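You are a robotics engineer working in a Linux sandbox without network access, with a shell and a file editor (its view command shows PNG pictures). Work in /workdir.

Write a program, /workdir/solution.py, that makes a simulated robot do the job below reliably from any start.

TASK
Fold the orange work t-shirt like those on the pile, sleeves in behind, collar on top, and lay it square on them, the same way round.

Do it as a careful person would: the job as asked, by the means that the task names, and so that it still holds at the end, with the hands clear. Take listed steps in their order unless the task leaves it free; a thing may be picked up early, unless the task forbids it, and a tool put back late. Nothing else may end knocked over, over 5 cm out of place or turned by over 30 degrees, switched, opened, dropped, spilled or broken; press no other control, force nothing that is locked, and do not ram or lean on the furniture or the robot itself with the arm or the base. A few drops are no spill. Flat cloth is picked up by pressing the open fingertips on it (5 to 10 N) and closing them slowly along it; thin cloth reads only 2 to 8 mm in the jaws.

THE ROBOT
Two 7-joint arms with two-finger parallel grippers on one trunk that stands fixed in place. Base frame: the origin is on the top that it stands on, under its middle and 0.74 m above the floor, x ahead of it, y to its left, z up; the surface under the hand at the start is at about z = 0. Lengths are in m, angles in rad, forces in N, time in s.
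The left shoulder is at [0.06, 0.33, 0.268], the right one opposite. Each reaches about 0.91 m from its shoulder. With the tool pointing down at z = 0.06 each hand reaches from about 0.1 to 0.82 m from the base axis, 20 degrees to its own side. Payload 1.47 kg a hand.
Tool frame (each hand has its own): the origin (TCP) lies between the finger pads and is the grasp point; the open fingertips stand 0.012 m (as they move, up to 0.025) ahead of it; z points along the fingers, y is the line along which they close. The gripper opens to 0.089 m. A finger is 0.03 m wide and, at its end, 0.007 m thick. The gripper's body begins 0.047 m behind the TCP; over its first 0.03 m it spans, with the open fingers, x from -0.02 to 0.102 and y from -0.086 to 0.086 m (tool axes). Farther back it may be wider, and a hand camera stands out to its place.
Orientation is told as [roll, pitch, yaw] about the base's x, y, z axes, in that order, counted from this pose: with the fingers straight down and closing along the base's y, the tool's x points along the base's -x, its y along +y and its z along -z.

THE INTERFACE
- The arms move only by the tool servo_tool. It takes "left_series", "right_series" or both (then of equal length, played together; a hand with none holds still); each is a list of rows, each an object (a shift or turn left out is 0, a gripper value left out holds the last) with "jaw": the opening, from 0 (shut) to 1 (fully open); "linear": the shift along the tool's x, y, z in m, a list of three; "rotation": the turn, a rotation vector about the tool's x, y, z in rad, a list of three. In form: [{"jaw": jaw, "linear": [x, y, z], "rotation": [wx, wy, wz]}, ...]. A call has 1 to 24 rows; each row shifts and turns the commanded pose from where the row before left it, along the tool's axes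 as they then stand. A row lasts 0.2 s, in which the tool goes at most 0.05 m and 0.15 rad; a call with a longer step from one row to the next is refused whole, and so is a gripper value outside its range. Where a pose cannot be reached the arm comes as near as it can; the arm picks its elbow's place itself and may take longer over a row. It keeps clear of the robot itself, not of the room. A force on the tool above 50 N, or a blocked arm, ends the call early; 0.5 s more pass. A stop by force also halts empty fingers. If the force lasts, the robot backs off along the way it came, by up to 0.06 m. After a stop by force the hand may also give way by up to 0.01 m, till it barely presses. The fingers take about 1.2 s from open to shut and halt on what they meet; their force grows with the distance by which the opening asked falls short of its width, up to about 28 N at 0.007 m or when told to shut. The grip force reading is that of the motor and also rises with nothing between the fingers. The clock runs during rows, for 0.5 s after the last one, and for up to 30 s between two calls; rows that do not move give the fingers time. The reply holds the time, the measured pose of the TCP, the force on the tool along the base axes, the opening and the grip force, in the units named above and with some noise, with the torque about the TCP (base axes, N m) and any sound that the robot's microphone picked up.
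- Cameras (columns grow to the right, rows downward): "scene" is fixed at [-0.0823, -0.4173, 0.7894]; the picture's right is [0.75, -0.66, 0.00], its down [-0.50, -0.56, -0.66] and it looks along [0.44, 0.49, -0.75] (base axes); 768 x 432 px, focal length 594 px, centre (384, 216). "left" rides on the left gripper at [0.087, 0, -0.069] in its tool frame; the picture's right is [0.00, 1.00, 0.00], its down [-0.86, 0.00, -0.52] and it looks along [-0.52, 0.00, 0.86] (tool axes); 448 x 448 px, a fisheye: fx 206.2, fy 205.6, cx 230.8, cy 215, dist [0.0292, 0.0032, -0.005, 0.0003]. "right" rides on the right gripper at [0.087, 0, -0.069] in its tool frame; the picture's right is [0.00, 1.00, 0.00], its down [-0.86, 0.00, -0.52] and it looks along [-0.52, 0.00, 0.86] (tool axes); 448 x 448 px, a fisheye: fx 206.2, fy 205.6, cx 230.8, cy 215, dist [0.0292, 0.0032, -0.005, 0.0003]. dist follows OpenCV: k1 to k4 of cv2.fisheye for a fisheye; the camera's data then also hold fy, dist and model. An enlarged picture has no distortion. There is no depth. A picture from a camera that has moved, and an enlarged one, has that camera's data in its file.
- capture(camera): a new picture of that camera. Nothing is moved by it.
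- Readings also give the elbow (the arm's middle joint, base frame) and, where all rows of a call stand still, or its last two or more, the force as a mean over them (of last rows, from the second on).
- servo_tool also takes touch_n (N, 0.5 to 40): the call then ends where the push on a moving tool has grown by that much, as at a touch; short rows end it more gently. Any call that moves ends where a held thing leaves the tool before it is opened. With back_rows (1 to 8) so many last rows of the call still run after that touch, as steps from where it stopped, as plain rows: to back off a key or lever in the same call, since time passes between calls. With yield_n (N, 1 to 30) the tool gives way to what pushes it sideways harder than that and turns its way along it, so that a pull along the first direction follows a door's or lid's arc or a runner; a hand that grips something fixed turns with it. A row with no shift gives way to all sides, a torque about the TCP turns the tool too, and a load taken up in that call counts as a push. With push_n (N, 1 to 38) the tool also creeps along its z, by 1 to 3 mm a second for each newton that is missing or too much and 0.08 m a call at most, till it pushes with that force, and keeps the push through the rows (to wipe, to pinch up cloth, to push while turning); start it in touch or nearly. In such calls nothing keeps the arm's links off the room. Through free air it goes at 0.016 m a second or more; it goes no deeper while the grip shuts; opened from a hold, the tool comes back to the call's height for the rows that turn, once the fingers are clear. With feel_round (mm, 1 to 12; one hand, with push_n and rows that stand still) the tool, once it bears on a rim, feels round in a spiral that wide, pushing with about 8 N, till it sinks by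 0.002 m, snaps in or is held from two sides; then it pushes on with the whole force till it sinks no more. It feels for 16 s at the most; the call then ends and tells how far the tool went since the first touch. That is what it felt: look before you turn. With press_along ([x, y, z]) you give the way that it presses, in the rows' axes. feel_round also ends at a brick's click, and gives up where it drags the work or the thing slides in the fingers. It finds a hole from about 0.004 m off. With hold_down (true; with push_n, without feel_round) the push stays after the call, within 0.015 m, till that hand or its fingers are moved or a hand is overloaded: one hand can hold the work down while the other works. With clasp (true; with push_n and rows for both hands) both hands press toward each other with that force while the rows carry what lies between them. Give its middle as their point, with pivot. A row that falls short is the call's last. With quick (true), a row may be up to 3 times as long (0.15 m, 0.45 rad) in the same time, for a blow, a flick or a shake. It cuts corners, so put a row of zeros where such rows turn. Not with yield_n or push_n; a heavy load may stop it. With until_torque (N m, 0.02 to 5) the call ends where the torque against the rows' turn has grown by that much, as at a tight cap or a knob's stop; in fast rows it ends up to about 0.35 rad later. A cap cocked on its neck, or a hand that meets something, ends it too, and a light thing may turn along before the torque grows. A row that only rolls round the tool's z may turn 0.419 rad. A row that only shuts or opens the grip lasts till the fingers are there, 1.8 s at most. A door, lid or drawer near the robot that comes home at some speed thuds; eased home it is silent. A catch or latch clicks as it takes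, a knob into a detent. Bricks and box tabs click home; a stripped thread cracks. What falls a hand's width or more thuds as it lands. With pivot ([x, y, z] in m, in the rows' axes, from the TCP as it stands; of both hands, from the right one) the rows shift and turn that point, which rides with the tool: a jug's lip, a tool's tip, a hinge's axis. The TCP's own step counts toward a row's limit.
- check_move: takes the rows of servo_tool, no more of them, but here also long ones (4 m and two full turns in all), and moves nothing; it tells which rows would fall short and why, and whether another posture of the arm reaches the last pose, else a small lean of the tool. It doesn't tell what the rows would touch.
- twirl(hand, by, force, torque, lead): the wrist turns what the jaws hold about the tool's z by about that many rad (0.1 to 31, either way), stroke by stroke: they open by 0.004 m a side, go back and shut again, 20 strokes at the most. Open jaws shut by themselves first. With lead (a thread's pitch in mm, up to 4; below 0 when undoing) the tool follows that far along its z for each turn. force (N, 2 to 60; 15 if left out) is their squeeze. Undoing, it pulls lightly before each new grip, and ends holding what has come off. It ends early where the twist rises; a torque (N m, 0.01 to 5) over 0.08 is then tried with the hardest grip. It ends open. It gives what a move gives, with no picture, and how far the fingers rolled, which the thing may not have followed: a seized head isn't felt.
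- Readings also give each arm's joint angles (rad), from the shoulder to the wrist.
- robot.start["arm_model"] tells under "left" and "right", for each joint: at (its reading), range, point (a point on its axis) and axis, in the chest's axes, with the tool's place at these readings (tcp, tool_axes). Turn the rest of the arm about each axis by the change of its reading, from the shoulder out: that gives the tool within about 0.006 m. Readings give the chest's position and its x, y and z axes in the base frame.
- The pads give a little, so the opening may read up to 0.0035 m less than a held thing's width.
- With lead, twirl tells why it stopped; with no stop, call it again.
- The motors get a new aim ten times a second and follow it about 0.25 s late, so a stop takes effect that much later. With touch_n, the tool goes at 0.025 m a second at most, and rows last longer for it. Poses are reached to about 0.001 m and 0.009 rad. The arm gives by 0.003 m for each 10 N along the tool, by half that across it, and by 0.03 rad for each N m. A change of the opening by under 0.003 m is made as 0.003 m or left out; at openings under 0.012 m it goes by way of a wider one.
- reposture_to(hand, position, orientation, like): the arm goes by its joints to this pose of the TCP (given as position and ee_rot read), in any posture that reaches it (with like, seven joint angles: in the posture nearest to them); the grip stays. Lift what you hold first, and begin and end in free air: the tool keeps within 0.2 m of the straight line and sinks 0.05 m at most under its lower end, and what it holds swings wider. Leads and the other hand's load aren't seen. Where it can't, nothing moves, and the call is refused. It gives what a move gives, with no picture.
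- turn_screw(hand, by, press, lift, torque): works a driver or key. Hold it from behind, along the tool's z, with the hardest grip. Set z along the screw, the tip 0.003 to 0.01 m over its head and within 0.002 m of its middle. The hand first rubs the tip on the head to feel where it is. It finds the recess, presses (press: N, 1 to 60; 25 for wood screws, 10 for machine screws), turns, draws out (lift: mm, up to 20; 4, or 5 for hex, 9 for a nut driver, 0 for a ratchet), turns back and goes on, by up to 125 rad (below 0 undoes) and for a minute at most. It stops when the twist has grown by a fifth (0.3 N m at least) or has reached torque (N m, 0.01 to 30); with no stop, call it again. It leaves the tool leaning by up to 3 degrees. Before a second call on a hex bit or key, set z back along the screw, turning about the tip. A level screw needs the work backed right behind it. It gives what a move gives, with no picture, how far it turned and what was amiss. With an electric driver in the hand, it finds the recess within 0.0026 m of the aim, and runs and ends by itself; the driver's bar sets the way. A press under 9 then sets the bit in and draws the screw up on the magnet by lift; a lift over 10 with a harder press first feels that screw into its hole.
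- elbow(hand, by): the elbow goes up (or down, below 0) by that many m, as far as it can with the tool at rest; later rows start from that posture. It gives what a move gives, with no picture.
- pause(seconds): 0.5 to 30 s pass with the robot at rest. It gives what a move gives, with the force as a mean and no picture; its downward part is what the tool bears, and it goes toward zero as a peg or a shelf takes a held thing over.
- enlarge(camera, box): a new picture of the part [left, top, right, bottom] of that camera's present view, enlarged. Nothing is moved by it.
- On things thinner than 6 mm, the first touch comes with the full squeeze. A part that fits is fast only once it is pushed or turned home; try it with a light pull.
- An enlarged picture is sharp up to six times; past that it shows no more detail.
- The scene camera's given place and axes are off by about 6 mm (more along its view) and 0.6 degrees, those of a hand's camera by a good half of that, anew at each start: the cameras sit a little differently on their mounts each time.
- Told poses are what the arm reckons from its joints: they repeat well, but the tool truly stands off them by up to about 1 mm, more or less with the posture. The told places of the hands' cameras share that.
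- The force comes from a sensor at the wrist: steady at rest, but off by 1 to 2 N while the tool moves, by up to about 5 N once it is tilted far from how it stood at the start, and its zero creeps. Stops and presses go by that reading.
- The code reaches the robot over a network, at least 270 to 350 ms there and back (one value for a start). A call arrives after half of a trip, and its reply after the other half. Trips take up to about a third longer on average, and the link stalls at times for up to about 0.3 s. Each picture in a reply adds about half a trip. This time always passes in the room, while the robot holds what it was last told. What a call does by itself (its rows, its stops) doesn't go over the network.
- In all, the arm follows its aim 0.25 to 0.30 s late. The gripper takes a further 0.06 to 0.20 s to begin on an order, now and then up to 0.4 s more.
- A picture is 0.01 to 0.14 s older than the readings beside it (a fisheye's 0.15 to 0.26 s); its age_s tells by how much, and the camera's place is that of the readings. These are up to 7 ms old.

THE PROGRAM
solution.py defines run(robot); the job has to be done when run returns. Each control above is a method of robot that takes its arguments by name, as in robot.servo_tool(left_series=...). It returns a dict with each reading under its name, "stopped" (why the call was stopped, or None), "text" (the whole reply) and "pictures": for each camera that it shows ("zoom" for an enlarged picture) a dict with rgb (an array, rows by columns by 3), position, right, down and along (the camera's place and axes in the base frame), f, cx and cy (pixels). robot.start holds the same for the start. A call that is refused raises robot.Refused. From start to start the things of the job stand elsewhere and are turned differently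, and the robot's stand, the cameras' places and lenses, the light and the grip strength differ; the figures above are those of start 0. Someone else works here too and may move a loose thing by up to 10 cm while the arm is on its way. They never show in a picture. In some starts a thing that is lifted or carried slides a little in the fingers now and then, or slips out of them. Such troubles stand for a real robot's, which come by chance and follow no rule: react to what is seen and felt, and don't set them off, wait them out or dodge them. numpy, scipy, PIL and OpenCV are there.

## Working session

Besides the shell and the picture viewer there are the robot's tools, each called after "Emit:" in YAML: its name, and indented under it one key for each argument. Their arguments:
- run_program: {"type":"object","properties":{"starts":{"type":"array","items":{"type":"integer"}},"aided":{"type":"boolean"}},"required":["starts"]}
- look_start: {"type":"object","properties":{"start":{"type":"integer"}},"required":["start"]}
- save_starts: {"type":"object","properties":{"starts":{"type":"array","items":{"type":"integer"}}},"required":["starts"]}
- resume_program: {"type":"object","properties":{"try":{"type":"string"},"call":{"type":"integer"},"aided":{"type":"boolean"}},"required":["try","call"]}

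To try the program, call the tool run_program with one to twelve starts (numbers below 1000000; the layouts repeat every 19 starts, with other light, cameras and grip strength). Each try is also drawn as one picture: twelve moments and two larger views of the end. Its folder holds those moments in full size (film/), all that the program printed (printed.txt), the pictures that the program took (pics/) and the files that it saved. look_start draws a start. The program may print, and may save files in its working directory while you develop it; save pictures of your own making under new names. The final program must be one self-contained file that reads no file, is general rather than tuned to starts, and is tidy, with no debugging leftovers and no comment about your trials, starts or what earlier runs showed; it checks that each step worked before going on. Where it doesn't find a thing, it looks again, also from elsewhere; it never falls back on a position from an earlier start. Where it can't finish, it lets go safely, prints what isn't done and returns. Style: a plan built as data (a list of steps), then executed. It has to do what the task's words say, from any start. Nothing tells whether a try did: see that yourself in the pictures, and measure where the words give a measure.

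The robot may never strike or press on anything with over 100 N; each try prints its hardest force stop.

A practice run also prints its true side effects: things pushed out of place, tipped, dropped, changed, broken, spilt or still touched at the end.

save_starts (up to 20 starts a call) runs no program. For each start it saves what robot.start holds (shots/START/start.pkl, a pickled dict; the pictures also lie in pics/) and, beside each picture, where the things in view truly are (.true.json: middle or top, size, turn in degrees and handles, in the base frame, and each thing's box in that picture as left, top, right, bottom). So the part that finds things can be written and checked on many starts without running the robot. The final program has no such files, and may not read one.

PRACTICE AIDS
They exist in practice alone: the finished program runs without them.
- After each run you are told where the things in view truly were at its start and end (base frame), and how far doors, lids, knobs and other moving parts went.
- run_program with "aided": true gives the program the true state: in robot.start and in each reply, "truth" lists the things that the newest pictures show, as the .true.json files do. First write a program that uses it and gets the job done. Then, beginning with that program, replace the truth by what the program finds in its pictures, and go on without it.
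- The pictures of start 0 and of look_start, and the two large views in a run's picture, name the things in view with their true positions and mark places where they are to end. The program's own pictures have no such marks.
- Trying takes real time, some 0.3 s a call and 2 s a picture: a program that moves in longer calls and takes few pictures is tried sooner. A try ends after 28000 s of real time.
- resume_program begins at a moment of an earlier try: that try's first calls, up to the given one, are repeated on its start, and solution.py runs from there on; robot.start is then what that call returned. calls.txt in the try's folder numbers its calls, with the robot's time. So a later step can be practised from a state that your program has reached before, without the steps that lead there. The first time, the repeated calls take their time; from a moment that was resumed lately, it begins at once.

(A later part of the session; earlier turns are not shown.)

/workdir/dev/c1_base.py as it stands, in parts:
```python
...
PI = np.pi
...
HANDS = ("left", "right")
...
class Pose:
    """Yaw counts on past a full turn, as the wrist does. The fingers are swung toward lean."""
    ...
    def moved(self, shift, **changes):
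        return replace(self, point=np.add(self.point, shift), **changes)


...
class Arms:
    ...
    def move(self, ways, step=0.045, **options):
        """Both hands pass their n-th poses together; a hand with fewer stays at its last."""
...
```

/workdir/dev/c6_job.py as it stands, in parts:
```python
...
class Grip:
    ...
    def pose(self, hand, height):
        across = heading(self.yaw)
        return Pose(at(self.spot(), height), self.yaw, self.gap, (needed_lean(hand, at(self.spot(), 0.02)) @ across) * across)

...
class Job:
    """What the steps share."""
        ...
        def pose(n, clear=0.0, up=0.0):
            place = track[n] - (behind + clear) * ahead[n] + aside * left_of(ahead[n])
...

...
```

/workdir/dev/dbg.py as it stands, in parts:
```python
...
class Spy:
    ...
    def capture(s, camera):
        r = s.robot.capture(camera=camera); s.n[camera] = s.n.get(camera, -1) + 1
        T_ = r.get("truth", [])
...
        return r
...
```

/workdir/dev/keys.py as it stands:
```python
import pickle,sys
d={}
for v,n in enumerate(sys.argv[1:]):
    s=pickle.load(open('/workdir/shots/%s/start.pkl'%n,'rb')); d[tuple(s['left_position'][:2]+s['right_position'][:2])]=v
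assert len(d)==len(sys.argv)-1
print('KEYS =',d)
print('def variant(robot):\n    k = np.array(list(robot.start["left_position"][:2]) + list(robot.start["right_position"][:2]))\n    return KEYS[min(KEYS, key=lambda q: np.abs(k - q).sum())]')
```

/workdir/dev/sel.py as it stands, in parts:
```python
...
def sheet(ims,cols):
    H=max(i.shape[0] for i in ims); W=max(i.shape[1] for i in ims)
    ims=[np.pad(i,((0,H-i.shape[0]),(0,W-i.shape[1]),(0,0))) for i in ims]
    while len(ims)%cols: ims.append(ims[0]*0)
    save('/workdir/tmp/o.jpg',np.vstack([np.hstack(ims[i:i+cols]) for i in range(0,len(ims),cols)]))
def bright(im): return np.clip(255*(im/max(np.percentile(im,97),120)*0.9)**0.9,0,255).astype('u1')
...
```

```bash
cd /workdir; cat dev/c6_job.py; cat dev/dbg.py; cat dev/v33.py; cat dev/build.sh
```

```text
# ---------------------------------------------------------------- the shirt and the pile

COLLAR = 0.245              # from the stripe to the top of the collar
HEM_WIDTH, CUFF_WIDTH = 0.49, 0.15
PILE_HALF = (0.186, 0.143)
PILE_TOP = 0.039
PILE_STRIPE = -0.08         # from the pile's middle to its stripe
CREASE_Y = -0.005           # where the shirt is folded in half
DOCK = Frame((0.395, -0.2), 0.02)       # where both hands reach the pile
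RETRIES = 3
FARTHEST = 0.64             # no part of a hand goes farther toward the wall
PARKED = {"left": Pose((0.42, 0.2, 0.44), PI, WIDE), "right": Pose((0.38, -0.52, 0.36), PI, WIDE)}

T = dict(width=dict(left=0.266, right=0.25), near=0.207, slant=0.06, out=[(0.44, 0.47)], far=[(0.60, 0.46, 0.4)] * 5, give=dict(left=0.002, right=0.024), arc=0.75,
         vn=0.025, inn=0.022, gapn=0.05, stretch=0.004, half=0.339, apex=0.24,
         apart=0.184, spine_in=0.018, spine_gap=0.045, land=(0.19, 0.345), end=-0.147, end_z=0.05, draw=0.03)


def views_of_shirt(y):
    return [Pose((x, y + dy, z), PI, WIDE) for x, dy, z in ((0.43, 0, 0.44), (0.46, -0.08, 0.48), (0.40, 0.08, 0.48))]


def views_of_pile(near):
    return [Pose((min(near[0] + 0.08, 0.45) + dx, near[1] + dy, z), PI, WIDE)
            for dx, dy, z in ((0, 0, 0.44), (-0.04, 0.1, 0.48), (-0.04, -0.1, 0.44))]


@dataclass
class Grip:
    """A pinch at inset from a point on the cloth's edge. With all its plies caught, the opening reads least or more."""
    edge: np.ndarray
    inward: np.ndarray
    yaw: float
    inset: float = 0.016
    gap: float = 0.04
    least: float = 0.0015

    def spot(self):
        return self.edge + self.inset * self.inward

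    def pose(self, hand, height):
        across = heading(self.yaw)
        return Pose(at(self.spot(), height), self.yaw, self.gap, (needed_lean(hand, at(self.spot(), 0.02)) @ across) * across)

    def deeper(self):
        return replace(self, gap=min(self.gap + 0.01, 0.07), inset=self.inset + 0.005)


class Job:
    """What the steps share."""

    def __init__(self, robot):
        self.arms = Arms(robot)
        self.shirt = None
        self.home = self.pile = None
        self.stripe_on_pile = Frame((PILE_STRIPE, 0), 0.0)
        self.stacked = False
        self.camera_errors = {}

    def attempt(self, action, *arguments):
        """Whether the action goes through."""
        try:
            action(*arguments)
        except (Trouble, self.arms.robot.Refused):
            return False
        return True

    def look_from(self, hand, view):
        here = self.arms.pose[hand]
        if distance(here.point, view.point) > 0.01 or abs(here.yaw - view.yaw) > 0.1:
            self.arms.move({hand: [view]})
        picture = self.arms.look(hand)
        error = Frame((0, 0), view.yaw).world(*self.camera_errors.get(hand, (0, 0)))
        return dict(picture, position=picture["position"] - at(error, 0))

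    def search(self, hand, views, find, what):
        """Look from one view after another until find sees it."""
        for view in views:
            found = find(self.look_from(hand, view))
            if found is not None:
                return found
        raise Trouble(f"{what} was not found")

    def see_front(self, hand, views, what, *where):
        """Find a shirt's front. The first one also shows the camera's error, which swaps sides as the hand is turned round."""
        def find(picture):
            return find_front(picture, *where)

        front = self.search(hand, views, find, what)
        if hand in self.camera_errors:
            return front
        view = self.arms.pose[hand]
        again = find(self.look_from(hand, replace(view, yaw=view.yaw - PI)))
        if again is not None and distance(front.origin, again.origin) < 0.04:
            self.camera_errors[hand] = Frame((0, 0), view.yaw).local(front.origin - again.origin) / 2
        T["log"]("CAMERA", hand, self.camera_errors.get(hand), again and again.angle - front.angle)
        return self.search(hand, views, find, what)

    def see_pile(self, near):
        top = PILE_TOP + (0.014 if self.stacked else -0.003)
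        front, stripe = self.see_front("right", views_of_pile(near), "the pile", top, near, 0.26), self.stripe_on_pile
        turned = Frame(front.origin, front.angle - stripe.angle)
        self.pile = Frame(turned.world(*-stripe.origin), turned.angle, front.outline)
        return self.pile

    def pinch(self, grips, by_way_of):
        """Hover, check the edges from close by, and pinch until each hand has all its plies."""
        arms, hands = self.arms, list(grips)
        arms.move({hand: by_way_of.get(hand, []) + [grips[hand].pose(hand, z) for z in (0.14, 0.09, 0.09)] for hand in hands})
        for hand, grip in grips.items():
            across_edge = Frame(grip.edge, angle_of(grip.inward))
            share = share_of_cloth(arms.look(hand), across_edge, (-0.025, 0.025), (-0.008, 0.008))
            require(0.1 < share < 0.9, "the shirt's edge is no longer where it was")
            grip.edge = grip.edge + (0.5 - share) * 0.05 * grip.inward
            arms.settle(hand)
        self.press_and_shut(grips)
        for _ in range(2):
            grips = {hand: grip.deeper() for hand, grip in grips.items() if not grip.least < arms.width(hand) < 0.02}
            if grips:
                arms.move({hand: [arms.pose[hand].moved((0, 0, -0.02), opening=opening) for opening in (None, grip.gap)]
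                           + [grip.pose(hand, 0.07)] for hand, grip in grips.items()})
                self.press_and_shut(grips)
        require(all(map(arms.grips_cloth, hands)), "a hand caught no cloth")
        arms.holding |= set(hands)

    def press_and_shut(self, grips):
        """Press the open fingertips on the cloth, shut them slowly along it, and lift a little."""
        arms = self.arms
        free = {hand: arms.push(hand) for hand in grips}
        down = {hand: grip.pose(hand, touch_height(grip.pose(hand, 0))) for hand, grip in grips.items()}
        arms.move({hand: [pose.moved((0, 0, z)) for z in (0.035, 0.018, 0.009, 0.004, 0)] for hand, pose in down.items()})
        ways = {}
        for hand, grip in grips.items():
            ease = np.clip(0.0003 * (arms.push(hand) - free[hand] - 9), -0.001, 0.005)
            ways[hand] = [down[hand].moved((0, 0, ease), opening=grip.gap * share) for share in (1, 0.75, 0.5, 0, 0)]
            ways[hand] += [ways[hand][-1].moved((0, 0, z)) for z in (0.002, 0.012, 0.03)]
        try:
            arms.move(ways)
        except Slip:
            arms.move({hand: way[-1:] for hand, way in ways.items()})

    def carrier(self, stretch):
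        """The middle between the hands, and a function that gives their poses for places of it and turns from now."""
        held = dict(self.arms.pose)
        middle = np.mean([held[hand].point[:2] for hand in HANDS], 0)

        def poses(*stations):
            ways = {hand: [] for hand in HANDS}
            for hand, pose in held.items():
                arm = pose.point[:2] - middle
                for xy, z, turn, *lean in stations:
                    point = at(xy + (np.linalg.norm(arm) + stretch) * heading(angle_of(arm) + turn), z)
                    ways[hand].append(Pose(point, pose.yaw + turn, None, needed_lean(hand, point) + (sum(lean), 0)))
            return ways
        return middle, poses

    def shove(self, side, goal):
        """Steer the pile to goal with the open fingers against its side; side is the push's direction on it."""
        pile, arms = self.pile, self.arms
        way, turn = goal.origin - pile.origin, goal.angle - pile.angle
        length = np.linalg.norm(way)
        share = np.linspace(0, 1, int(np.ceil(length / 0.02)) + 1)
        swerve = np.clip(wrap(angle_of(way) - side - pile.angle - turn / 2, 0), -0.5 * length, 0.5 * length)
        yaws = pile.angle + side + turn * share + 6 * share * (1 - share) * swerve
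        ahead = heading(yaws).T
        track = np.vstack([(0, 0), np.cumsum((ahead[1:] + ahead[:-1]) / 2 * length * share[1], 0)])
        track = pile.origin + track + share[:, None] * (way - track[-1])
        behind = PILE_HALF[round(side / QUARTER) % 2] + 0.016
        aside = np.clip(-0.016 * turn / length, -0.035, 0.035)
        start = track[0] - (behind + 0.018) * ahead[0]
        require(start[0] - 0.09 * ahead[0][0] < FARTHEST, "there is no room for the hand behind the pile")
        if start[0] - 0.18 * ahead[0][0] > FARTHEST:
            yaws -= PI

        def pose(n, clear=0.0, up=0.0):
            place = track[n] - (behind + clear) * ahead[n] + aside * left_of(ahead[n])
            return Pose(at(place, 0.0148 + up), yaws[n], WIDE, 0.1 * ahead[n])

        def above(n, yaw):
            return Pose(at(np.clip(pose(n).point[:2], (0.3, -1), (0.45, 1)), 0.27), (yaw + 2 * yaws[n]) / 3, WIDE)

        arms.move({"right": [above(0, arms.pose["right"].yaw), pose(0, 0.018, 0.12), pose(0, 0.018, 0.07)]})
        arms.move({"right": [pose(0, 0.018, 0.007)]}, touch_n=8)
        stations = [pose(0, 0.016), pose(0, 0.006)] + [pose(n) for n in range(len(track))]
        for piece in np.array_split(stations, -(-len(stations) // 8)):
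            arms.settle("right")
            arms.move({"right": list(piece)})
            require(arms.push("right") < 15, "the pile does not slide")
        arms.move({"right": [pose(-1, 0.012), pose(-1, 0.025, 0.003), pose(-1, 0.025, 0.12), above(-1, PI)]})
        self.see_pile(goal.origin)

    def stand_back(self):
        """Set down what is held, let go, and take the hands up and apart."""
        arms = self.arms
        arms.pose = {hand: arms.measured(hand) for hand in HANDS}
        arms.holding.clear()
        high = [hand for hand in HANDS if arms.grips_cloth(hand) and arms.pose[hand].point[2] > 0.1]
        if high:
            self.attempt(arms.move, {hand: [Pose(at(arms.pose[hand].point, 0.09), arms.pose[hand].yaw)] for hand in high})
        self.attempt(arms.move, {hand: [pose.moved((0, 0, rise), opening=max(0.04, arms.width(hand))) for rise in (0, max(0, 0.2 - pose.point[2]))]
                                 for hand, pose in arms.pose.items()})
        apart = {hand: Pose((np.clip(pose.point[0], 0.26, 0.48), PARKED[hand].point[1], 0.3), (pose.yaw + PI) / 2)
                 for hand, pose in arms.pose.items()}
        self.attempt(arms.move, {hand: [apart[hand], PARKED[hand]] for hand in HANDS})


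# ---------------------------------------------------------------- the steps

def spread_out(job):
    """Take the shirt by one shoulder and by the hem below it, let it hang, and draw it out flat."""
    arms = job.arms
    if job.home is not None:
        return_pile(job)
    views = [Pose((0.40, 0.0, 0.42), 3.0, WIDE), Pose((0.44, -0.1, 0.46), PI), Pose((0.42, 0.12, 0.46), 2.6)]
    arms.move({"left": views[:1], "right": [PARKED["right"]]})
    outline, cuff = job.search("left", views, lambda picture: find_edge(picture, CUFF_WIDTH), "the sleeve")
    edge, inward = edge_at(outline, cuff, 0.18)
    yaw = wrap(angle_of(inward), PI + 0.3, PI)
    views = [Pose((0.30, 0.17, 0.36), 2.6), Pose((0.30, 0.08, 0.42), 2.6), Pose((0.34, 0.2, 0.44), 2.3)]
    arms.move({"left": views[:1]})
    job.pinch({"right": Grip(edge, inward, yaw, inset=0.018)}, {})
    arms.move({"right": [Pose((0.50, -0.19, 0.16), yaw - 0.4), Pose((0.55, -0.16, 0.34), 2.3)]}, step=0.04)

    outline, corner = job.search("left", views, lambda picture: find_edge(picture, HEM_WIDTH), "the hem")
    flap = next((d for d in np.arange(0.10, 0.2, 0.01) if edge_at(outline, corner, -d)[0][1] > -0.17), 0.2)
    edge, inward = edge_at(outline, corner, -flap)
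    job.pinch({"left": Grip(edge, inward, wrap(angle_of(inward), 2.7, PI))}, {})

    def hem(x, z, lean=None):
        return Pose((x, 0.42, z), QUARTER, lean=lean)

    def shoulder(x, z, lean=None):
        return Pose((x, -0.166, z), QUARTER, lean=lean)

    arms.move({"left": [Pose((0.30, 0.17, 0.22), 2.0), Pose((0.34, 0.35, 0.42), QUARTER), hem(0.36, 0.69 - flap)],
               "right": [Pose((0.45, -0.18, 0.38), 1.9), shoulder(0.36, 0.5), shoulder(0.36, 0.654)]})
    arms.move({"left": [hem(0.50, 0.61 - flap), hem(0.595, 0.52 - flap, (0.45, 0)), hem(0.141 + flap, 0.032)],
               "right": [shoulder(0.50, 0.574), shoulder(0.595, 0.484, (0.45, 0)), shoulder(0.167, 0.032)]}, step=0.035)
    arms.let_go({"left": [Pose((0.45, 0.25, 0.30), 2.3)], "right": [Pose((0.24, -0.26, 0.22), QUARTER)]})


def lies_open(job):
    shirt = job.shirt = job.see_front("left", views_of_shirt(0.04), "the shirt's front", 0.005, (0.38, 0.02), 0.2)
    hem = shirt.span(0, 0.14)[0]
    require(abs(shirt.angle + QUARTER) < 0.5 and hem < -0.36 and np.ptp(shirt.span(1, hem + 0.1)) > 0.27, "the shirt does not lie open")


def neck_of(shirt):
    """The middle between the collar's two tips, across the shirt."""
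    u, v = shirt.local(shirt.outline).T
    return np.mean([v[np.argmax(np.where(np.abs(v - tip) < 0.06, u, -1))] for tip in (-0.075, 0.075)])


def turn_over(job):
    """Hang the shirt from its far fold line and draw it out face down, with that side folded onto its back."""
    arms, shirt = job.arms, job.shirt
    hem = shirt.span(0, 0.14)[0]
    at_hem = np.clip(shirt.span(1, hem + 0.04)[1] - (HEM_WIDTH - T["width"]["left"]) / 2 + 0.012, 0.115, 0.165)
    at_shoulder = neck_of(shirt) + T["width"]["right"] / 2 + 0.012
    hem, shoulder = shirt.span(0, at_hem)[0], shirt.span(0, at_shoulder)[1]
    yaw = wrap(shirt.angle + PI, QUARTER)
    job.pinch({"left": Grip(shirt.world(hem, at_hem), shirt.u, yaw, 0.022, 0.05, least=0.0031),
               "right": Grip(shirt.world(shoulder, at_shoulder), -shirt.u, yaw, least=0.0026)},
              {"left": [Pose((0.46, 0.3, 0.3), 2.2)], "right": [Pose((0.36, -0.22, 0.2), QUARTER)]})
    turn = QUARTER - T["slant"] - angle_of(arms.pose["left"].point - arms.pose["right"].point)
    middle, poses = job.carrier(0.004)
    y = 0.42 - (shoulder - hem) / 2
    arms.move(poses(((0.40, middle[1]), 0.2, turn), ((0.33, y), 0.42, turn), ((0.36, y), 0.57, turn)))
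    arms.move(poses(*[((x, y), z, turn, *lean) for x, z, *lean in T["out"] + T["far"]], ((T["near"], y), 0.03, turn)), step=0.035)
    arms.let_go({"left": [Pose((0.42, 0.25, 0.30), 2.3)], "right": [Pose((0.32, -0.42, 0.25), 2.0)]})


def lies_face_down(job, narrowest=0.31, widest=0.42):
    shirt = job.shirt = job.search("left", views_of_shirt(0.08), lambda picture: find_back(picture, (0.38, 0.09)), "the shirt's back")
    breadths = [np.ptp(shirt.span(1, u)) for u in (-0.26, -0.16, 0.0)]
    require(np.ptp(shirt.span(0, 0)) > 0.6 and narrowest < min(breadths) and max(breadths) < widest, "the sides are not folded as they should be")


def fold_far_side(job):
    """Take the far side by the hem and the sleeve, and lay it onto the back."""
    arms, shirt = job.arms, job.shirt.fitted(0)
    points = shirt.local(shirt.outline)
    along = {"left": shirt.span(0, 0.3)[0] + 0.024, "right": points[np.argmax(points @ (0.5, 1)), 0] - 0.025}
    edges = {hand: shirt.world(u, shirt.span(1, u)[1]) for hand, u in along.items()}
    yaw = wrap(shirt.angle + PI, QUARTER)
    job.pinch({hand: Grip(edge, -shirt.v, yaw, max(0.016, edge[0] - 0.575), least=0.0026) for hand, edge in edges.items()},
              {"left": [Pose((0.46, 0.3, 0.3), 2.2)], "right": [Pose((0.42, -0.22, 0.22), QUARTER)]})
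    ways = {}
    for hand, taut in zip(HANDS, (-0.002, 0.002)):
        u, v = shirt.local(arms.pose[hand].point[:2])
        travel = 2 * (T["width"][hand] - v) + T["give"][hand]
        top = 0.01 + T["arc"] * (v - T["width"][hand])
        ways[hand] = [Pose(at(shirt.world(u + taut, v + share * travel), z), yaw)
                      for share, z in ((0.4, top), (0.6, top), (0.9, 0.05), (1, 0.038))]
    arms.move(ways, step=0.02)
    arms.let_go({"left": [Pose((0.42, 0.25, 0.30), 2.3)], "right": [Pose((0.32, -0.42, 0.25), 2.3)]})


def lies_as_strip(job):
    lies_face_down(job, 0.21, 0.31)


def fold_in_half(job):
    """Take the shirt by its shoulders, draw it along to the crease's place, and lay the collar half over the hem half."""
    arms, shirt = job.arms, job.shirt
    top = np.mean([shirt.span(0, v)[1] for v in np.linspace(-0.09, 0.09, 9)])
    near, far = shirt.span(1, top - 0.06)
    yaw = wrap(shirt.angle - QUARTER, PI)
    job.attempt(arms.set_elbow, "right", -0.25, 0.1)
    job.pinch({hand: Grip(shirt.world(shirt.span(0, v)[1], v), -shirt.u, yaw, T["inn"], T["gapn"], least=0.0024)
               for hand, v in (("left", far - T["vn"]), ("right", near + T["vn"]))},
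              {"left": [Pose((0.48, 0.05, 0.26), yaw)], "right": [Pose((0.26, -0.34, 0.22), yaw)]})
    T["peek"](job)
    crease = top - T["half"]
    drag = max(0.0, shirt.world(crease, 0)[1] - CREASE_Y)
    ways = {}
    for hand, taut in zip(HANDS, (T["stretch"], -T["stretch"])):
        u, v = shirt.local(arms.pose[hand].point[:2])
        travel = 2 * (crease - 0.017 - u)
        ways[hand] = [Pose(at(shirt.world(u + drag + share * travel, v + taut), z), yaw, lean=(-0.15, 0) if hand == "left" and share > 0.5 else None)
                      for share, z in ((0, 0.055), (0.12, 0.09), (0.42, T["apex"]), (0.6, T["apex"]), (0.93, 0.075), (1, 0.048), (0.985, 0.042))]
    arms.move({hand: way[:1] for hand, way in ways.items()}, step=0.03)
    arms.move({hand: way[1:] for hand, way in ways.items()}, step=0.035)
    T["peek"](job)
    arms.let_go({"left": [Pose((0.50, 0.3, 0.26), PI)], "right": [Pose((0.24, 0.0, 0.2), yaw), Pose((0.42, -0.25, 0.3), PI)]})


def lies_folded(job):
    beside_pile = -2.0 if job.pile is None else job.pile.origin[1] + PILE_HALF[1] + 0.018
    shirt = job.shirt = job.see_front("left", views_of_shirt(0.17), "the folded shirt", 0.018, (0.36, 0.11), 0.16, beside_pile)
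    crease = shirt.span(0, 0)[0]
    require(abs(shirt.angle - QUARTER) < 0.5 and -0.17 < crease < -0.05 and np.ptp(shirt.span(1, crease + 0.04)) < 0.34,
            "the shirt is not folded in half as it should be")


def fetch_pile(job):
    """Slide the pile out from beside the right arm's foot, and then along to the dock."""
    dock = Frame((DOCK.origin[0], min(DOCK.origin[1], job.shirt.outline[:, 1].min() - PILE_HALF[1] - 0.04)), DOCK.angle)
    job.see_pile(job.see_pile((0.26, -0.62) if job.pile is None else job.pile.origin).origin)
    job.home = job.home or job.pile
    for _ in range(4):
        pile = job.pile
        if dock.origin[1] - pile.origin[1] < 0.03:
            break
        if pile.origin[0] < dock.origin[0] - 0.04:
            angle = np.clip(0, pile.angle - 0.2, pile.angle + 0.2)
            way = heading((pile.angle + angle) / 2)
            job.shove(0, Frame(pile.origin + (dock.origin[0] - 0.012 - pile.origin[0]) / way[0] * way, angle))
        else:
            job.shove(QUARTER, dock)


def pile_is_docked(job):
    require(job.pile is not None and distance(job.see_pile(job.pile.origin).origin, DOCK.origin) < 0.09, "the pile is not in reach of both hands")
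    lies_folded(job)


def lay_on_pile(job):
    """Hang the folded shirt from its crease, turn it, and draw it over the pile from the collar's end."""
    arms, pile, shirt = job.arms, job.pile, job.shirt
    middle = shirt.span(1, shirt.span(0, 0)[0] + 0.04).mean()
    edges = {hand: shirt.world(shirt.span(0, v)[0], v) for hand, v in zip(HANDS, middle + T["apart"] * np.array([0.5, -0.5]))}
    yaw = wrap(shirt.angle + QUARTER, PI)
    job.pinch({hand: Grip(edge, shirt.u, yaw, T["spine_in"], T["spine_gap"], least=0.004) for hand, edge in edges.items()},
              {"left": [Pose((0.24, 0.15, 0.3), yaw)], "right": [Pose((0.48, -0.1, 0.26), yaw)]})
    T["peek"](job)
    skew = wrap(angle_of(arms.pose["left"].point - arms.pose["right"].point) - QUARTER - shirt.angle, 0)
    turn = pile.angle - shirt.angle - 0.4 * skew
    start, poses = job.carrier(0.002)
    hung, over = start + (0, 0.07), pile.world(0.1, 0)
    arms.move(poses((start + (0, 0.04), 0.14, 0), (start + (0, 0.11), 0.33, 0), (hung, 0.44, 0)), step=0.04)
    T["peek"](job, "scene")
    behind = pile.world(T["land"][0], 0)
    arms.move(poses(*[(hung + share * (over - hung), 0.44, share * turn) for share in np.linspace(0, 1, 15)[1:]]))
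    arms.move(poses((behind, PILE_TOP + 0.39, turn, 0.3), (behind, PILE_TOP + T["land"][1], turn, 0.3)), step=0.03)
    T["peek"](job, "scene")
    arms.move(poses((pile.world(T["end"], 0), PILE_TOP + T["end_z"], turn)), step=0.03)
    T["peek"](job)
    arms.let_go({"left": [Pose((0.40, 0.1, 0.3), 2.3), PARKED["left"]], "right": [Pose((0.36, -0.32, 0.27), 2.3)]}, -T["draw"] * pile.u)


def overhang(pile):
    """How far the stack's outline stands out beyond the pile's edges."""
    return (np.abs(pile.local(pile.outline)) - PILE_HALF).max()


def lies_on_pile(job):
    if job.stacked:
        return
    pile = job.pile
    front = job.see_front("right", views_of_pile(pile.origin), "the shirt on the pile", PILE_TOP + 0.014, pile.origin, 0.16)
    stack, turn = Frame(pile.origin, pile.angle, front.outline), wrap(front.angle - pile.angle, 0)
    left_over = share_of_cloth(job.look_from("right", job.arms.pose["right"]), job.shirt, (0.0, 0.15), (-0.1, 0.1))
    points = stack.local(front.outline)
    T["log"]("STACK", points.min(0), points.max(0), pile.local(front.origin), turn, left_over)
    require(left_over < 0.2 and abs(turn) < 0.4 and overhang(stack) < 0.08, "the shirt does not lie on the pile")
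    job.pile, job.stripe_on_pile, job.stacked = stack, Frame(pile.local(front.origin), turn), True


def return_pile(job):
    """Slide the pile back past the right arm's foot, and then to the place where it stood."""
    home = job.home
    job.see_pile(job.pile.origin)
    for _ in range(6):
        pile = job.pile
        ahead, aside = pile.local(home.origin)
        if aside < -0.1:
            out = max(0.0, (0.29 - home.origin[0]) / home.u[0])
            job.shove(3 * QUARTER, Frame(home.world(out, 0), min(home.angle, 0.12)))
        elif ahead < -0.012:
            job.shove(PI, home)
        elif aside > 0.015:
            job.shove(QUARTER, home)
        elif ahead > 0.015:
            job.shove(0, home)
        elif np.hypot(ahead, aside) > 0.035:
            job.shove(3 * QUARTER, home)
        else:
            break


def pile_is_home(job):
    pile = job.see_pile(job.pile.origin)
    require(distance(pile.origin, job.home.origin) < 0.04 and abs(pile.angle - job.home.angle) < 0.35, "the pile is not where it stood")


PLAN = [
    ("spread the shirt out", spread_out, lies_open),
    ("turn it over and fold one side in", turn_over, lies_face_down),
    ("fold the other side in", fold_far_side, lies_as_strip),
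    ("fold it in half", fold_in_half, lies_folded),
    ("slide the pile over", fetch_pile, pile_is_docked),
    ("lay the shirt on the pile", lay_on_pile, lies_on_pile),
    ("slide the pile back", return_pile, pile_is_home),
]


def run(robot):
    job, done, retries = Job(robot), 0, RETRIES
    while done < len(PLAN) and retries >= 0:
        name, step, check = PLAN[done]
        for hand in HANDS:
            job.attempt(job.arms.set_elbow, hand, 0.3, 0.4)
        try:
            step(job)
            check(job)
            done += 1
        except (Trouble, robot.Refused) as trouble:
            print(f"Trouble in the step '{name}': {trouble}")
            job.stand_back()
            done = next((n for n in range(done + 1, 0, -1) if job.attempt(PLAN[n - 1][2], job)), 0)
            retries -= 1
    if done < len(PLAN):
        if job.home is not None and not job.attempt(return_pile, job):
            job.stand_back()
        print("Not done: " + "; ".join(name for name, _, _ in PLAN[done:]))


# ================= practice wrapper (not part of the final program)
import time, inspect
LOG = open("log.txt", "w")
def log(*a): print(*a, file=LOG); LOG.flush()
def r3(a): return np.round(np.asarray(a, float), 3).tolist()
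class Spy:
    def __init__(s, robot): s.robot, s.start, s.Refused, s.t = robot, robot.start, robot.Refused, time.time(); s.n = {}
    def where(s):
        fs = [f for f in inspect.stack()[2:] if f.function not in ("play", "move", "look", "run", "_run", "<lambda>", "search", "g", "_p", "see_front", "look_from", "<genexpr>", "attempt", "<module>")]
        return "/".join("%s:%d" % (f.function, f.lineno) for f in fs[:2] if "solution" in f.filename or True)
    def servo_tool(s, **k):
        r = s.robot.servo_tool(**k)
        log("==", s.where(), "t=%.1f real %.0f" % (r["time"], time.time() - s.t), ("STOPPED " + r["stopped"]) if r["stopped"] else "")
        for h in HANDS:
            if h + "_series" in k: log("   ", h[0], r[h + "_position"], "F", r[h + "_force"], "M", r[h + "_wrist_torque"], "w", r[h + "_width"], r[h + "_grip_force"], "q", np.round(r[h + "_joint angles"], 2).tolist())
        for l in r["text"].split("\n"):
            if "short" in l or "sound" in l: log("NOTE", l)
        return r
    def capture(s, camera):
        r = s.robot.capture(camera=camera); s.n[camera] = s.n.get(camera, -1) + 1
        T_ = r.get("truth", [])
        log("PIC", camera, s.n[camera], s.where(), "|", [(t["centre"], t["yaw"] + 90) for t in T_ if "folded" in t["name"]], "|", [(t["own_corners"], t["neck"], t["top_z"], t) for t in T_ if "own_corners" in t])
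        return r
    def reposture_to(s, **k):
        h = k["hand"]
        try: r = s.robot.reposture_to(**k)
        except s.robot.Refused as e: log("REPOSTURE refused", h, e); raise
        log("REPOSTURE", h, r3(k["like"]), "->", r3(r[h + "_joint angles"]), r[h + "_position"], r["stopped"]); return r
    def __getattr__(s, n): return getattr(s.robot, n)
def _wrap(name):
    f = getattr(Job, name)
    def g(self, *a, **k):
        r = f(self, *a, **k); L = r.local(r.outline)
        log("SEEN", name, r3(r.origin), "%.1f deg" % np.degrees(r.angle), "box", r3(L.min(0)), r3(L.max(0))); return r
    setattr(Job, name, g)
_wrap("see_front"); _wrap("see_pile")
T["log"] = log
_pinch = Job.pinch
def _p(self, grips, *a, **k):
    e = {h: g.edge.copy() for h, g in grips.items()}
    try: return _pinch(self, grips, *a, **k)
    finally: log("PINCH", {h: (r3(g.spot()), "fix %.3f" % ((g.edge - e[h]) @ g.inward), self.shirt and r3(self.shirt.local(g.spot()))) for h, g in grips.items()})
Job.pinch = _p
def _peek(job, *cams):
    for c in cams or ("left", "right"): job.arms.robot.capture(camera=c)
T["peek"] = _peek
_run = run
def run(robot):
    k = np.array(list(robot.start["left_position"][:2]) + list(robot.start["right_position"][:2]))
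    v = KEYS[min(KEYS, key=lambda q: np.abs(k - q).sum())]
    T.update(VARIANTS[v % len(VARIANTS)]); print("variant", v, VARIANTS[v % len(VARIANTS)])
    _run(Spy(robot))
A = dict(width=dict(left=0.27, right=0.266), near=0.205)
B = dict(width=dict(left=0.274, right=0.258))
C = dict(width=dict(left=0.268, right=0.25))
G1 = dict(inn=0.027, gapn=0.05)
G2 = dict(inn=0.025, gapn=0.056)
H = dict(far=[(0.60, 0.467, 0.4)] * 5)
VARIANTS = [
 dict(**A, **G1), dict(**B, **G2), dict(**C, **G1),
 dict(**A, **G2, **H), dict(**B, **G1, **H), dict(**C, **G2),
 dict(**A, **G1, **H), dict(**B, **G2), dict(**C, **G1),
 dict(**A, **G2), dict(**B, **G1), dict(**B, **G2, **H),
]
#!/bin/bash
# build.sh variants.py starts...
cd /workdir; v=$1; shift
(cat dev/c1_base.py dev/c6_job.py dev/dbg.py; python3 dev/keys.py "$@" | head -1; cat dev/$v) > solution.py
```

```bash
cd /workdir; ls | head -50; ls tries 2>/dev/null | tail -30; d=$(find . -maxdepth 2 -name "033_start540"); echo $d; cat $d/calls.txt | cut -c1-200 | sed -n 25,70p; grep -n "fold_in_half" -A2 $d/log.txt | cut -c1-220 | head -80
```

```text
dev
pics
runs
shots
solution.py
start0
tmp
./runs/033_start540
25 68.2 s capture
26 68.8 s capture
27 70.9 s servo_tool
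28 79.5 s servo_tool
29 83.3 s servo_tool
30 87.5 s servo_tool
31 91.4 s servo_tool
32 96.2 s servo_tool
33 98.3 s servo_tool
34 98.6 s capture
35 100.8 s reposture_to
36 104.8 s servo_tool
37 105.1 s capture
38 105.7 s capture
39 107.8 s servo_tool
40 112.3 s servo_tool
41 116.2 s servo_tool
42 120.2 s servo_tool
43 122.3 s servo_tool
44 122.7 s capture
45 124.3 s reposture_to
46 128.4 s servo_tool
47 128.7 s capture
48 129.3 s capture
49 131.4 s servo_tool
50 136.3 s servo_tool
51 136.7 s capture
52 137.2 s capture
53 139.1 s servo_tool
54 143.4 s servo_tool
55 147.8 s servo_tool
56 148.1 s capture
57 148.6 s capture
58 155.1 s servo_tool
59 157.2 s servo_tool
60 157.6 s capture
61 159.3 s servo_tool
62 159.7 s capture
63 162.4 s servo_tool
64 162.8 s capture
65 165.2 s servo_tool
66 168.1 s servo_tool
67 170.0 s servo_tool
68 170.3 s capture
69 172.1 s servo_tool
70 172.5 s capture
99:== pinch:479/fold_in_half:680 t=128.4 real 2130 
100-    l [0.4351, -0.2107, 0.0891] F [0.2, 0.1, -0.1] M [-0.02, 0.02, -0.01] w 0.056 0.0 q [0.61, 0.87, 0.54, 1.28, -0.45, 1.12, 1.16]
101-    r [0.2179, -0.1998, 0.0904] F [0.0, -0.1, 0.2] M [0.0, -0.01, -0.01] w 0.0557 0.0 q [0.42, -0.74, 0.27, 3.05, 0.31, 0.91, 0.46]
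102:PIC left 10 pinch:482/fold_in_half:680 | [] | [([[0.321, 0.427, 0.02], [0.402, 0.424, 0.022], [0.383, -0.107, 0.013], [0.402, -0.124, 0.005]], [0.327, -0.239, 0.002], 0.044, {'name': 'orange work t-shirt', 'centre': 
103:PIC right 3 pinch:482/fold_in_half:680 | [] | [([[0.321, 0.427, 0.02], [0.402, 0.424, 0.022], [0.383, -0.107, 0.013], [0.402, -0.124, 0.005]], [0.327, -0.239, 0.002], 0.044, {'name': 'orange work t-shirt', 'centre': 
104-== press_and_shut:501/pinch:486 t=131.4 real 2159 
105-    l [0.4345, -0.218, 0.0253] F [-1.0, 1.4, 6.0] M [0.2, 0.05, 0.03] w 0.057 1.8 q [0.65, 0.98, 0.49, 1.26, -0.48, 1.02, 1.18]
--
111:PIC left 11 _peek:873/fold_in_half:683 | [] | [([[0.324, 0.41, 0.02], [0.403, 0.406, 0.024], [0.386, -0.128, 0.014], [0.403, -0.145, 0.006]], [0.322, -0.23, 0.023], 0.049, {'name': 'orange work t-shirt', 'centre': [0
112:PIC right 4 _peek:873/fold_in_half:683 | [] | [([[0.324, 0.41, 0.02], [0.403, 0.406, 0.024], [0.386, -0.128, 0.013], [0.403, -0.145, 0.006]], [0.323, -0.23, 0.023], 0.049, {'name': 'orange work t-shirt', 'centre': [0
113:== fold_in_half:692/_run_code:88 t=139.1 real 2391 
114-    l [0.4332, -0.3232, 0.0546] F [-2.7, 0.4, -0.3] M [0.01, 0.07, -0.02] w 0.0064 10.4 q [0.81, 1.12, 0.48, 0.97, -0.53, 0.92, 1.23]
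115-    r [0.2109, -0.3107, 0.0551] F [2.3, -0.2, 0.2] M [0.05, -0.15, -0.02] w 0.0061 17.4 q [0.07, -0.56, 0.07, 3.07, 0.05, 0.93, 0.13]
116:== fold_in_half:693/_run_code:88 t=143.4 real 2536 
117-    l [0.4465, 0.0134, 0.2407] F [-0.6, 0.0, -0.5] M [-0.03, 0.05, -0.01] w 0.0064 10.2 q [0.08, 0.16, 0.63, 1.83, -0.05, 1.23, 0.69]
118-    r [0.2214, 0.0219, 0.2397] F [0.5, -0.2, 0.1] M [0.01, -0.07, 0.0] w 0.0061 17.5 q [0.38, -0.37, 0.68, 2.29, 0.25, 1.16, 0.96]
119:== fold_in_half:693/_run_code:88 t=147.8 real 2668 
120-    l [0.4573, 0.3275, 0.0436] F [-0.1, 0.6, 1.3] M [-0.02, 0.07, -0.01] w 0.0064 11.1 q [-0.34, 0.21, 0.34, 2.37, -0.11, 0.73, 0.05]
121-    r [0.232, 0.3312, 0.0413] F [0.6, 0.3, 0.8] M [-0.02, -0.09, 0.0] w 0.0061 17.3 q [1.0, 1.05, 0.57, 1.1, -0.55, 1.13, 1.59]
122:PIC left 12 _peek:873/fold_in_half:694 | [] | [([[0.321, 0.305, 0.016], [0.389, 0.298, 0.01], [0.492, 0.202, 0.019], [0.395, 0.268, 0.024]], [0.343, 0.31, 0.026], 0.045, {'name': 'orange work t-shirt', 'centre': [0.3
123:PIC right 5 _peek:873/fold_in_half:694 | [] | [([[0.321, 0.305, 0.016], [0.389, 0.298, 0.01], [0.492, 0.202, 0.019], [0.395, 0.268, 0.024]], [0.343, 0.31, 0.026], 0.045, {'name': 'orange work t-shirt', 'centre': [0.3
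124:== let_go:367/fold_in_half:695 t=155.1 real 2808 
125-    l [0.5011, 0.2987, 0.2601] F [0.4, 0.1, -0.3] M [-0.01, 0.05, -0.01] w 0.0403 0.0 q [-0.31, -0.12, 0.36, 2.06, 0.04, 1.19, 0.04]
126-    r [0.4192, -0.2499, 0.3009] F [-0.6, -0.2, -0.2] M [0.03, -0.09, 0.0] w 0.04 0.0 q [0.08, -0.38, 0.12, 2.2, 0.04, 1.32, 0.18]
```

```bash
cd /workdir; cat > dev/rel1.py <<'EOF'

def run(robot):
    spy = Spy(robot)
    job = Job(spy); arms = job.arms
    def peek():
        for c in ("right", "scene"): spy.capture(camera=c)
    P = dict(arms.pose)
    arms.move({h: [P[h].moved((0, 0, 0), opening=0.04), P[h].moved((0, 0, 0.03), opening=0.04)] for h in HANDS}); peek()
    arms.move({h: [P[h].moved((0, 0, 0.08), opening=0.04)] for h in HANDS}); peek()
    arms.move({"left": [Pose((0.48, 0.31, 0.2), PI)], "right": [Pose((0.235, 0.25, 0.14), P["right"].yaw)]}); peek()
    arms.move({"left": [Pose((0.50, 0.3, 0.26), PI)], "right": [Pose((0.24, 0.1, 0.18), P["right"].yaw)]}); peek()
    arms.move({"right": [Pose((0.24, 0.0, 0.2), P["right"].yaw), Pose((0.42, -0.25, 0.3), PI)]}); peek()
EOF
(cat dev/c1_base.py dev/c6_job.py dev/dbg.py dev/rel1.py) > solution.py
```

```text
(no output)
```

Emit:
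resume_program:
  try: "033_start540"
  call: 57
  aided: true

```text
start 540: the program ran to its end; ended at 165 s after 15 calls; force stops 0; side effects: none; picture: runs/034_start540/film.png
truly, at the start (base frame, m): orange work t-shirt middle [0.237, -0.145, 0.017], its own corners (two of the hem, then the upper outer ends) [[0.363, 0.118, 0.002], [0.013, -0.178, 0.002], [0.464, -0.298, 0.002], [0.233, -0.065, 0.07]], the middle of its top edge [0.286, -0.184, 0.04], 35% lying open; folded orange t-shirt middle [0.247, -0.686, 0.029], turned -105.0 degrees; folded orange t-shirt middle [0.25, -0.678, 0.009], turned -108.0 degrees
truly, at the end (base frame, m): orange work t-shirt middle [0.348, 0.17, 0.017], its own corners (two of the hem, then the upper outer ends) [[0.321, 0.301, 0.02], [0.388, 0.296, 0.014], [0.491, 0.201, 0.019], [0.393, 0.263, 0.024]], the middle of its top edge [0.355, 0.147, 0.022], 23% lying open
```

```bash
cd /workdir; ls runs/034_start540/pics; cat > dev/sheet.py <<'EOF'
import sys, cv2, numpy as np
cols=int(sys.argv[1]); W=int(sys.argv[2]); ims=[]
for f in sys.argv[3:]:
    im=cv2.imread(f); s=W/im.shape[1]; im=cv2.resize(im,None,fx=s,fy=s,interpolation=cv2.INTER_AREA if s<1 else cv2.INTER_CUBIC)
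    cv2.putText(im,"/".join(f.split("/")[-3::2]),(4,14),0,0.45,(0,255,0),1); ims.append(im)
rows=[]
for i in range(0,len(ims),cols):
    r=ims[i:i+cols]; H=max(m.shape[0] for m in r)
    r=[np.pad(m,((0,H-m.shape[0]),(0,W-m.shape[1]),(0,0))) for m in r]+[np.zeros((H,W,3),'u1')]*(cols-len(r)); rows.append(np.hstack(r))
cv2.imwrite("tmp/o.jpg",np.vstack(rows),[1,88])
EOF
python3 dev/sheet.py 3 560 $(ls runs/034_start540/pics/*right.png | tail -5) $(ls runs/034_start540/pics/*scene.png | tail -5 | head -4)
```

```text
078_right.json
078_right.png
080_right.json
080_right.png
081_scene.json
081_scene.png
083_right.json
083_right.png
084_scene.json
084_scene.png
086_right.json
086_right.png
087_scene.json
087_scene.png
089_right.json
089_right.png
090_scene.json
090_scene.png
092_right.json
092_right.png
093_scene.json
093_scene.png
```

View /workdir/tmp/o.jpg

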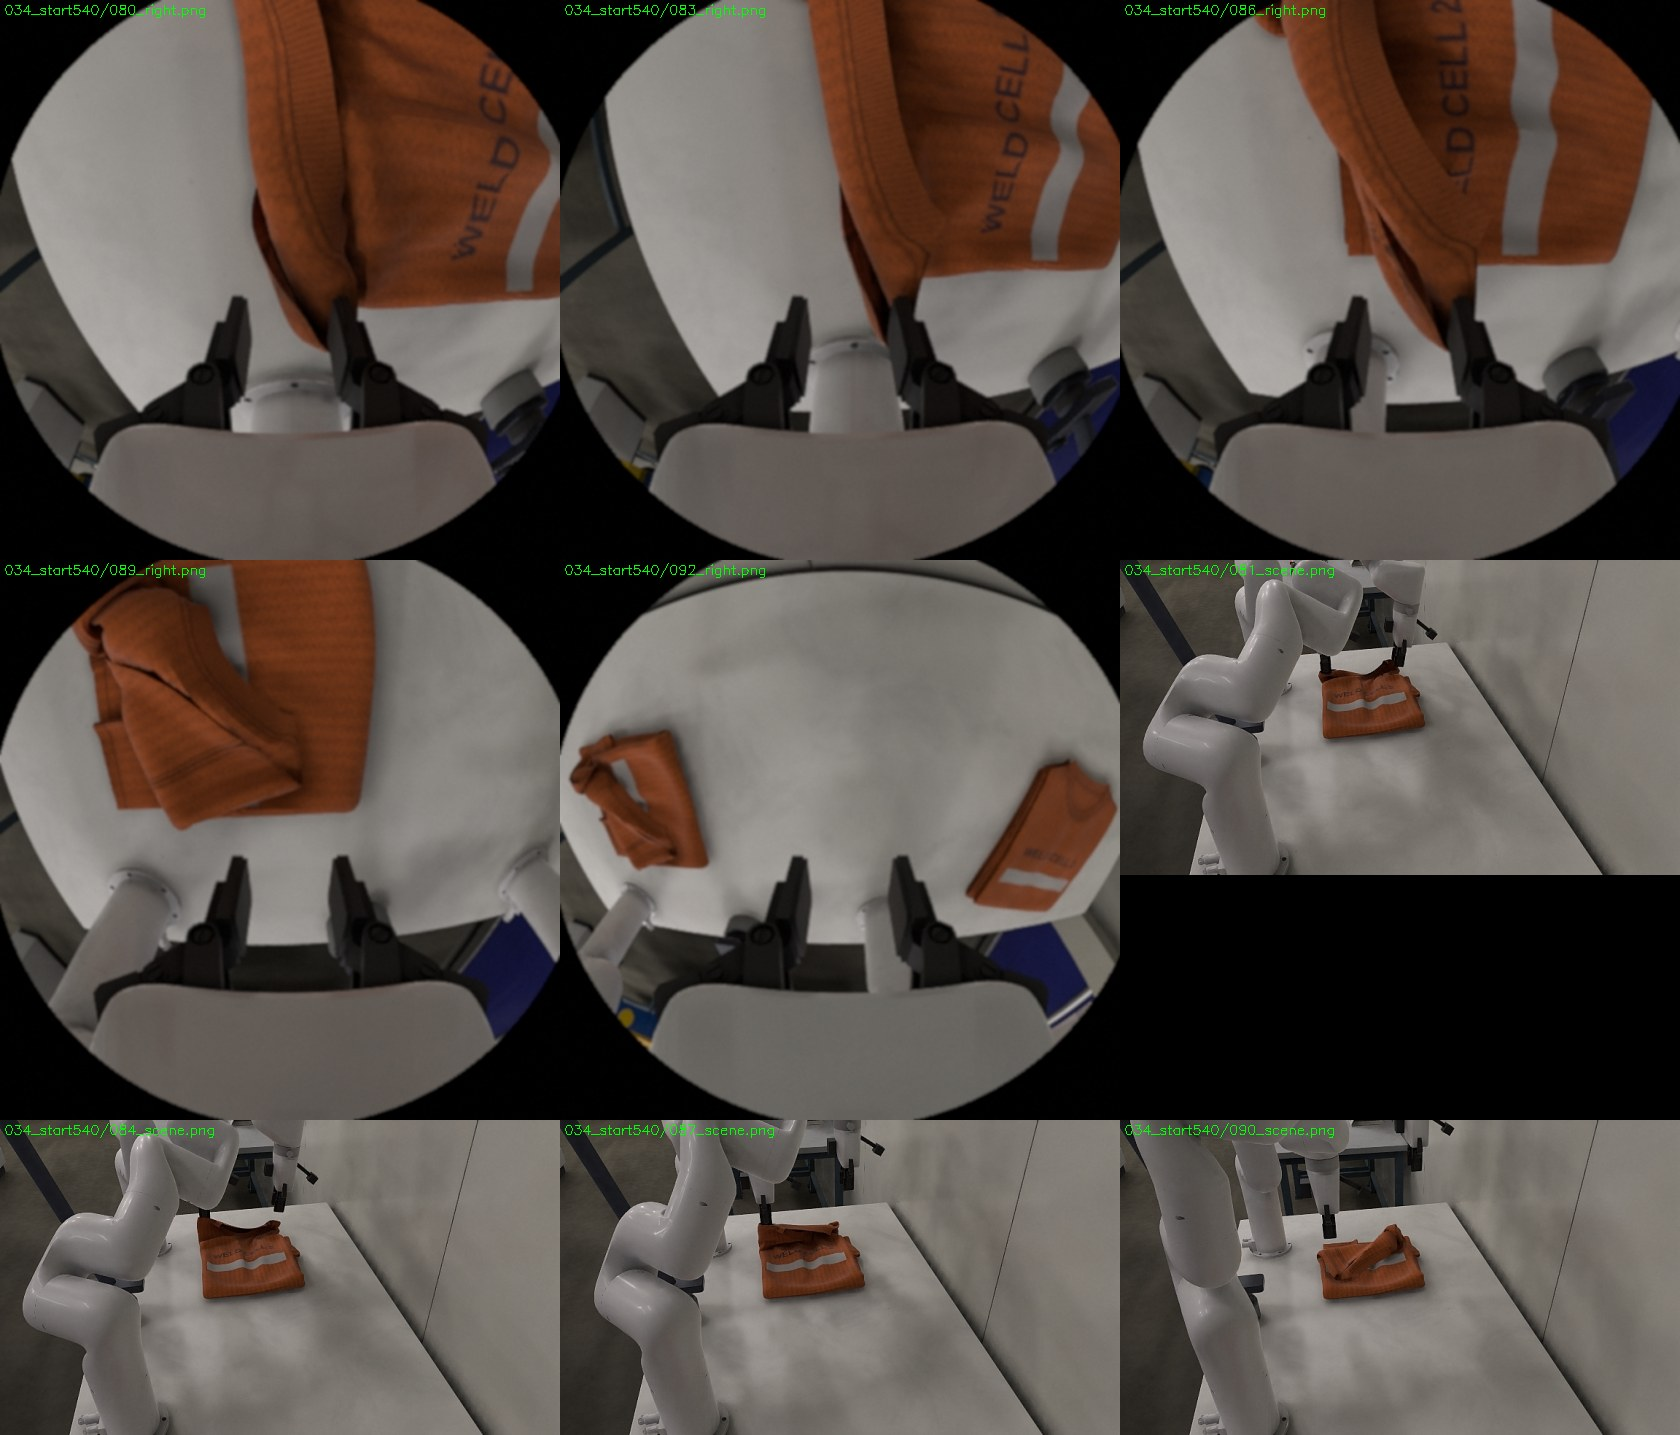

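```bash
cd /workdir; cat > dev/rel1.py <<'EOF'

def run(robot):
    spy = Spy(robot)
    job = Job(spy); arms = job.arms
    def peek():
        for c in ("right",): spy.capture(camera=c)
    P = dict(arms.pose)
    arms.move({h: [P[h].moved((0, 0.015, 0), opening=0.04), P[h].moved((0, 0.03, 0.03), opening=0.04)] for h in HANDS}); peek()
    arms.move({h: [P[h].moved((0, 0.03, 0.08), opening=0.04)] for h in HANDS}); peek()
    arms.move({"left": [Pose((0.50, 0.3, 0.26), PI)], "right": [Pose((0.24, 0.1, 0.22), P["right"].yaw)]}); peek()
EOF
(cat dev/c1_base.py dev/c6_job.py dev/dbg.py dev/rel1.py) > solution.py
```

```text
(no output)
```

Emit:
resume_program:
  try: "033_start540"
  call: 57
  aided: true

```text
start 540: the program ran to its end; ended at 157 s after 6 calls; force stops 0; side effects: none; picture: runs/035_start540/film.png
truly, at the start (base frame, m): orange work t-shirt middle [0.237, -0.145, 0.017], its own corners (two of the hem, then the upper outer ends) [[0.363, 0.118, 0.002], [0.013, -0.178, 0.002], [0.464, -0.298, 0.002], [0.233, -0.065, 0.07]], the middle of its top edge [0.286, -0.184, 0.04], 35% lying open; folded orange t-shirt middle [0.247, -0.686, 0.029], turned -105.0 degrees; folded orange t-shirt middle [0.25, -0.678, 0.009], turned -108.0 degrees
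truly, at the end (base frame, m): orange work t-shirt middle [0.346, 0.171, 0.015], its own corners (two of the hem, then the upper outer ends) [[0.322, 0.302, 0.019], [0.389, 0.298, 0.012], [0.492, 0.201, 0.019], [0.399, 0.249, 0.036]], the middle of its top edge [0.278, 0.179, 0.027], 24% lying open
```

```bash
cd /workdir; d=$(ls -d runs/*_start540 | tail -1); echo $d; python3 dev/sheet.py 3 500 $(ls $d/pics/*right.png | tail -3)
```

```text
runs/035_start540
```

View /workdir/tmp/o.jpg

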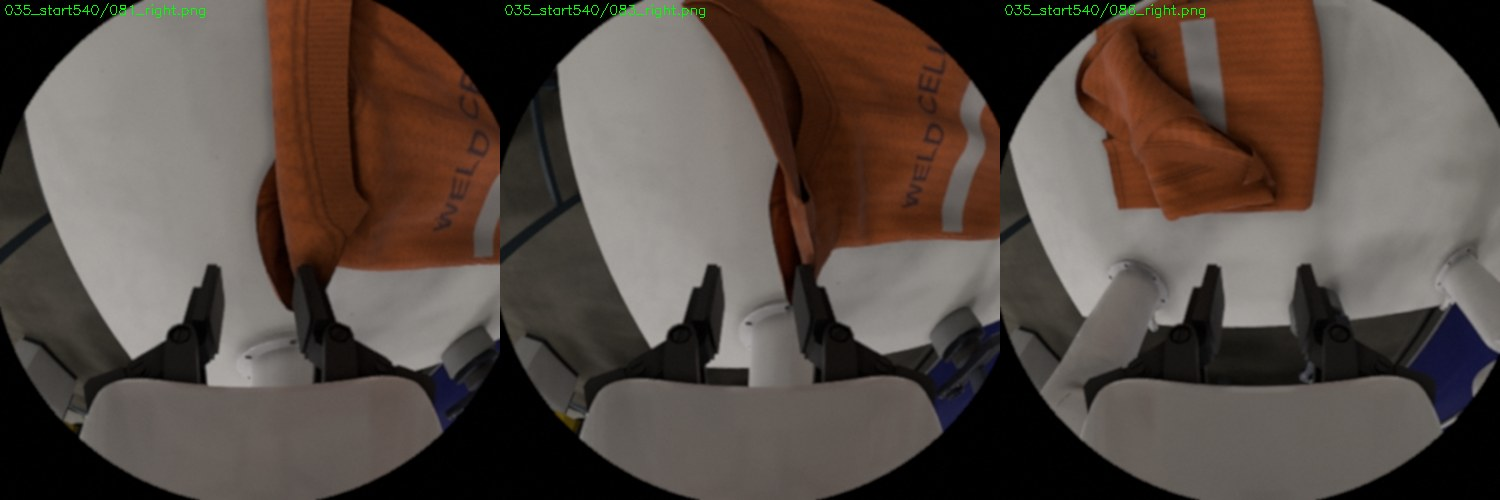

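```bash
cd /workdir; cat > dev/rel1.py <<'EOF'

def run(robot):
    spy = Spy(robot)
    job = Job(spy); arms = job.arms
    def peek():
        for c in ("right",): spy.capture(camera=c)
    P = dict(arms.pose)
    arms.move({h: [P[h].moved((0, 0, 0), opening=0.03), P[h].moved((-0.02, 0, 0.003), opening=0.03), P[h].moved((-0.04, 0, 0.01), opening=0.03)] for h in ["right"]}); peek()
    arms.move({"right": [P["right"].moved((-0.04, 0, 0.08), opening=0.04)]}); peek()
    arms.move({"left": [P["left"].moved((0, 0, z), opening=0.04) for z in (0, 0.03, 0.08)] + [Pose((0.50, 0.3, 0.26), PI)], "right": [arms.pose["right"]] * 3 + [Pose((0.24, 0.1, 0.22), P["right"].yaw)]}); peek()
EOF
(cat dev/c1_base.py dev/c6_job.py dev/dbg.py dev/rel1.py) > solution.py
```

```text
(no output)
```

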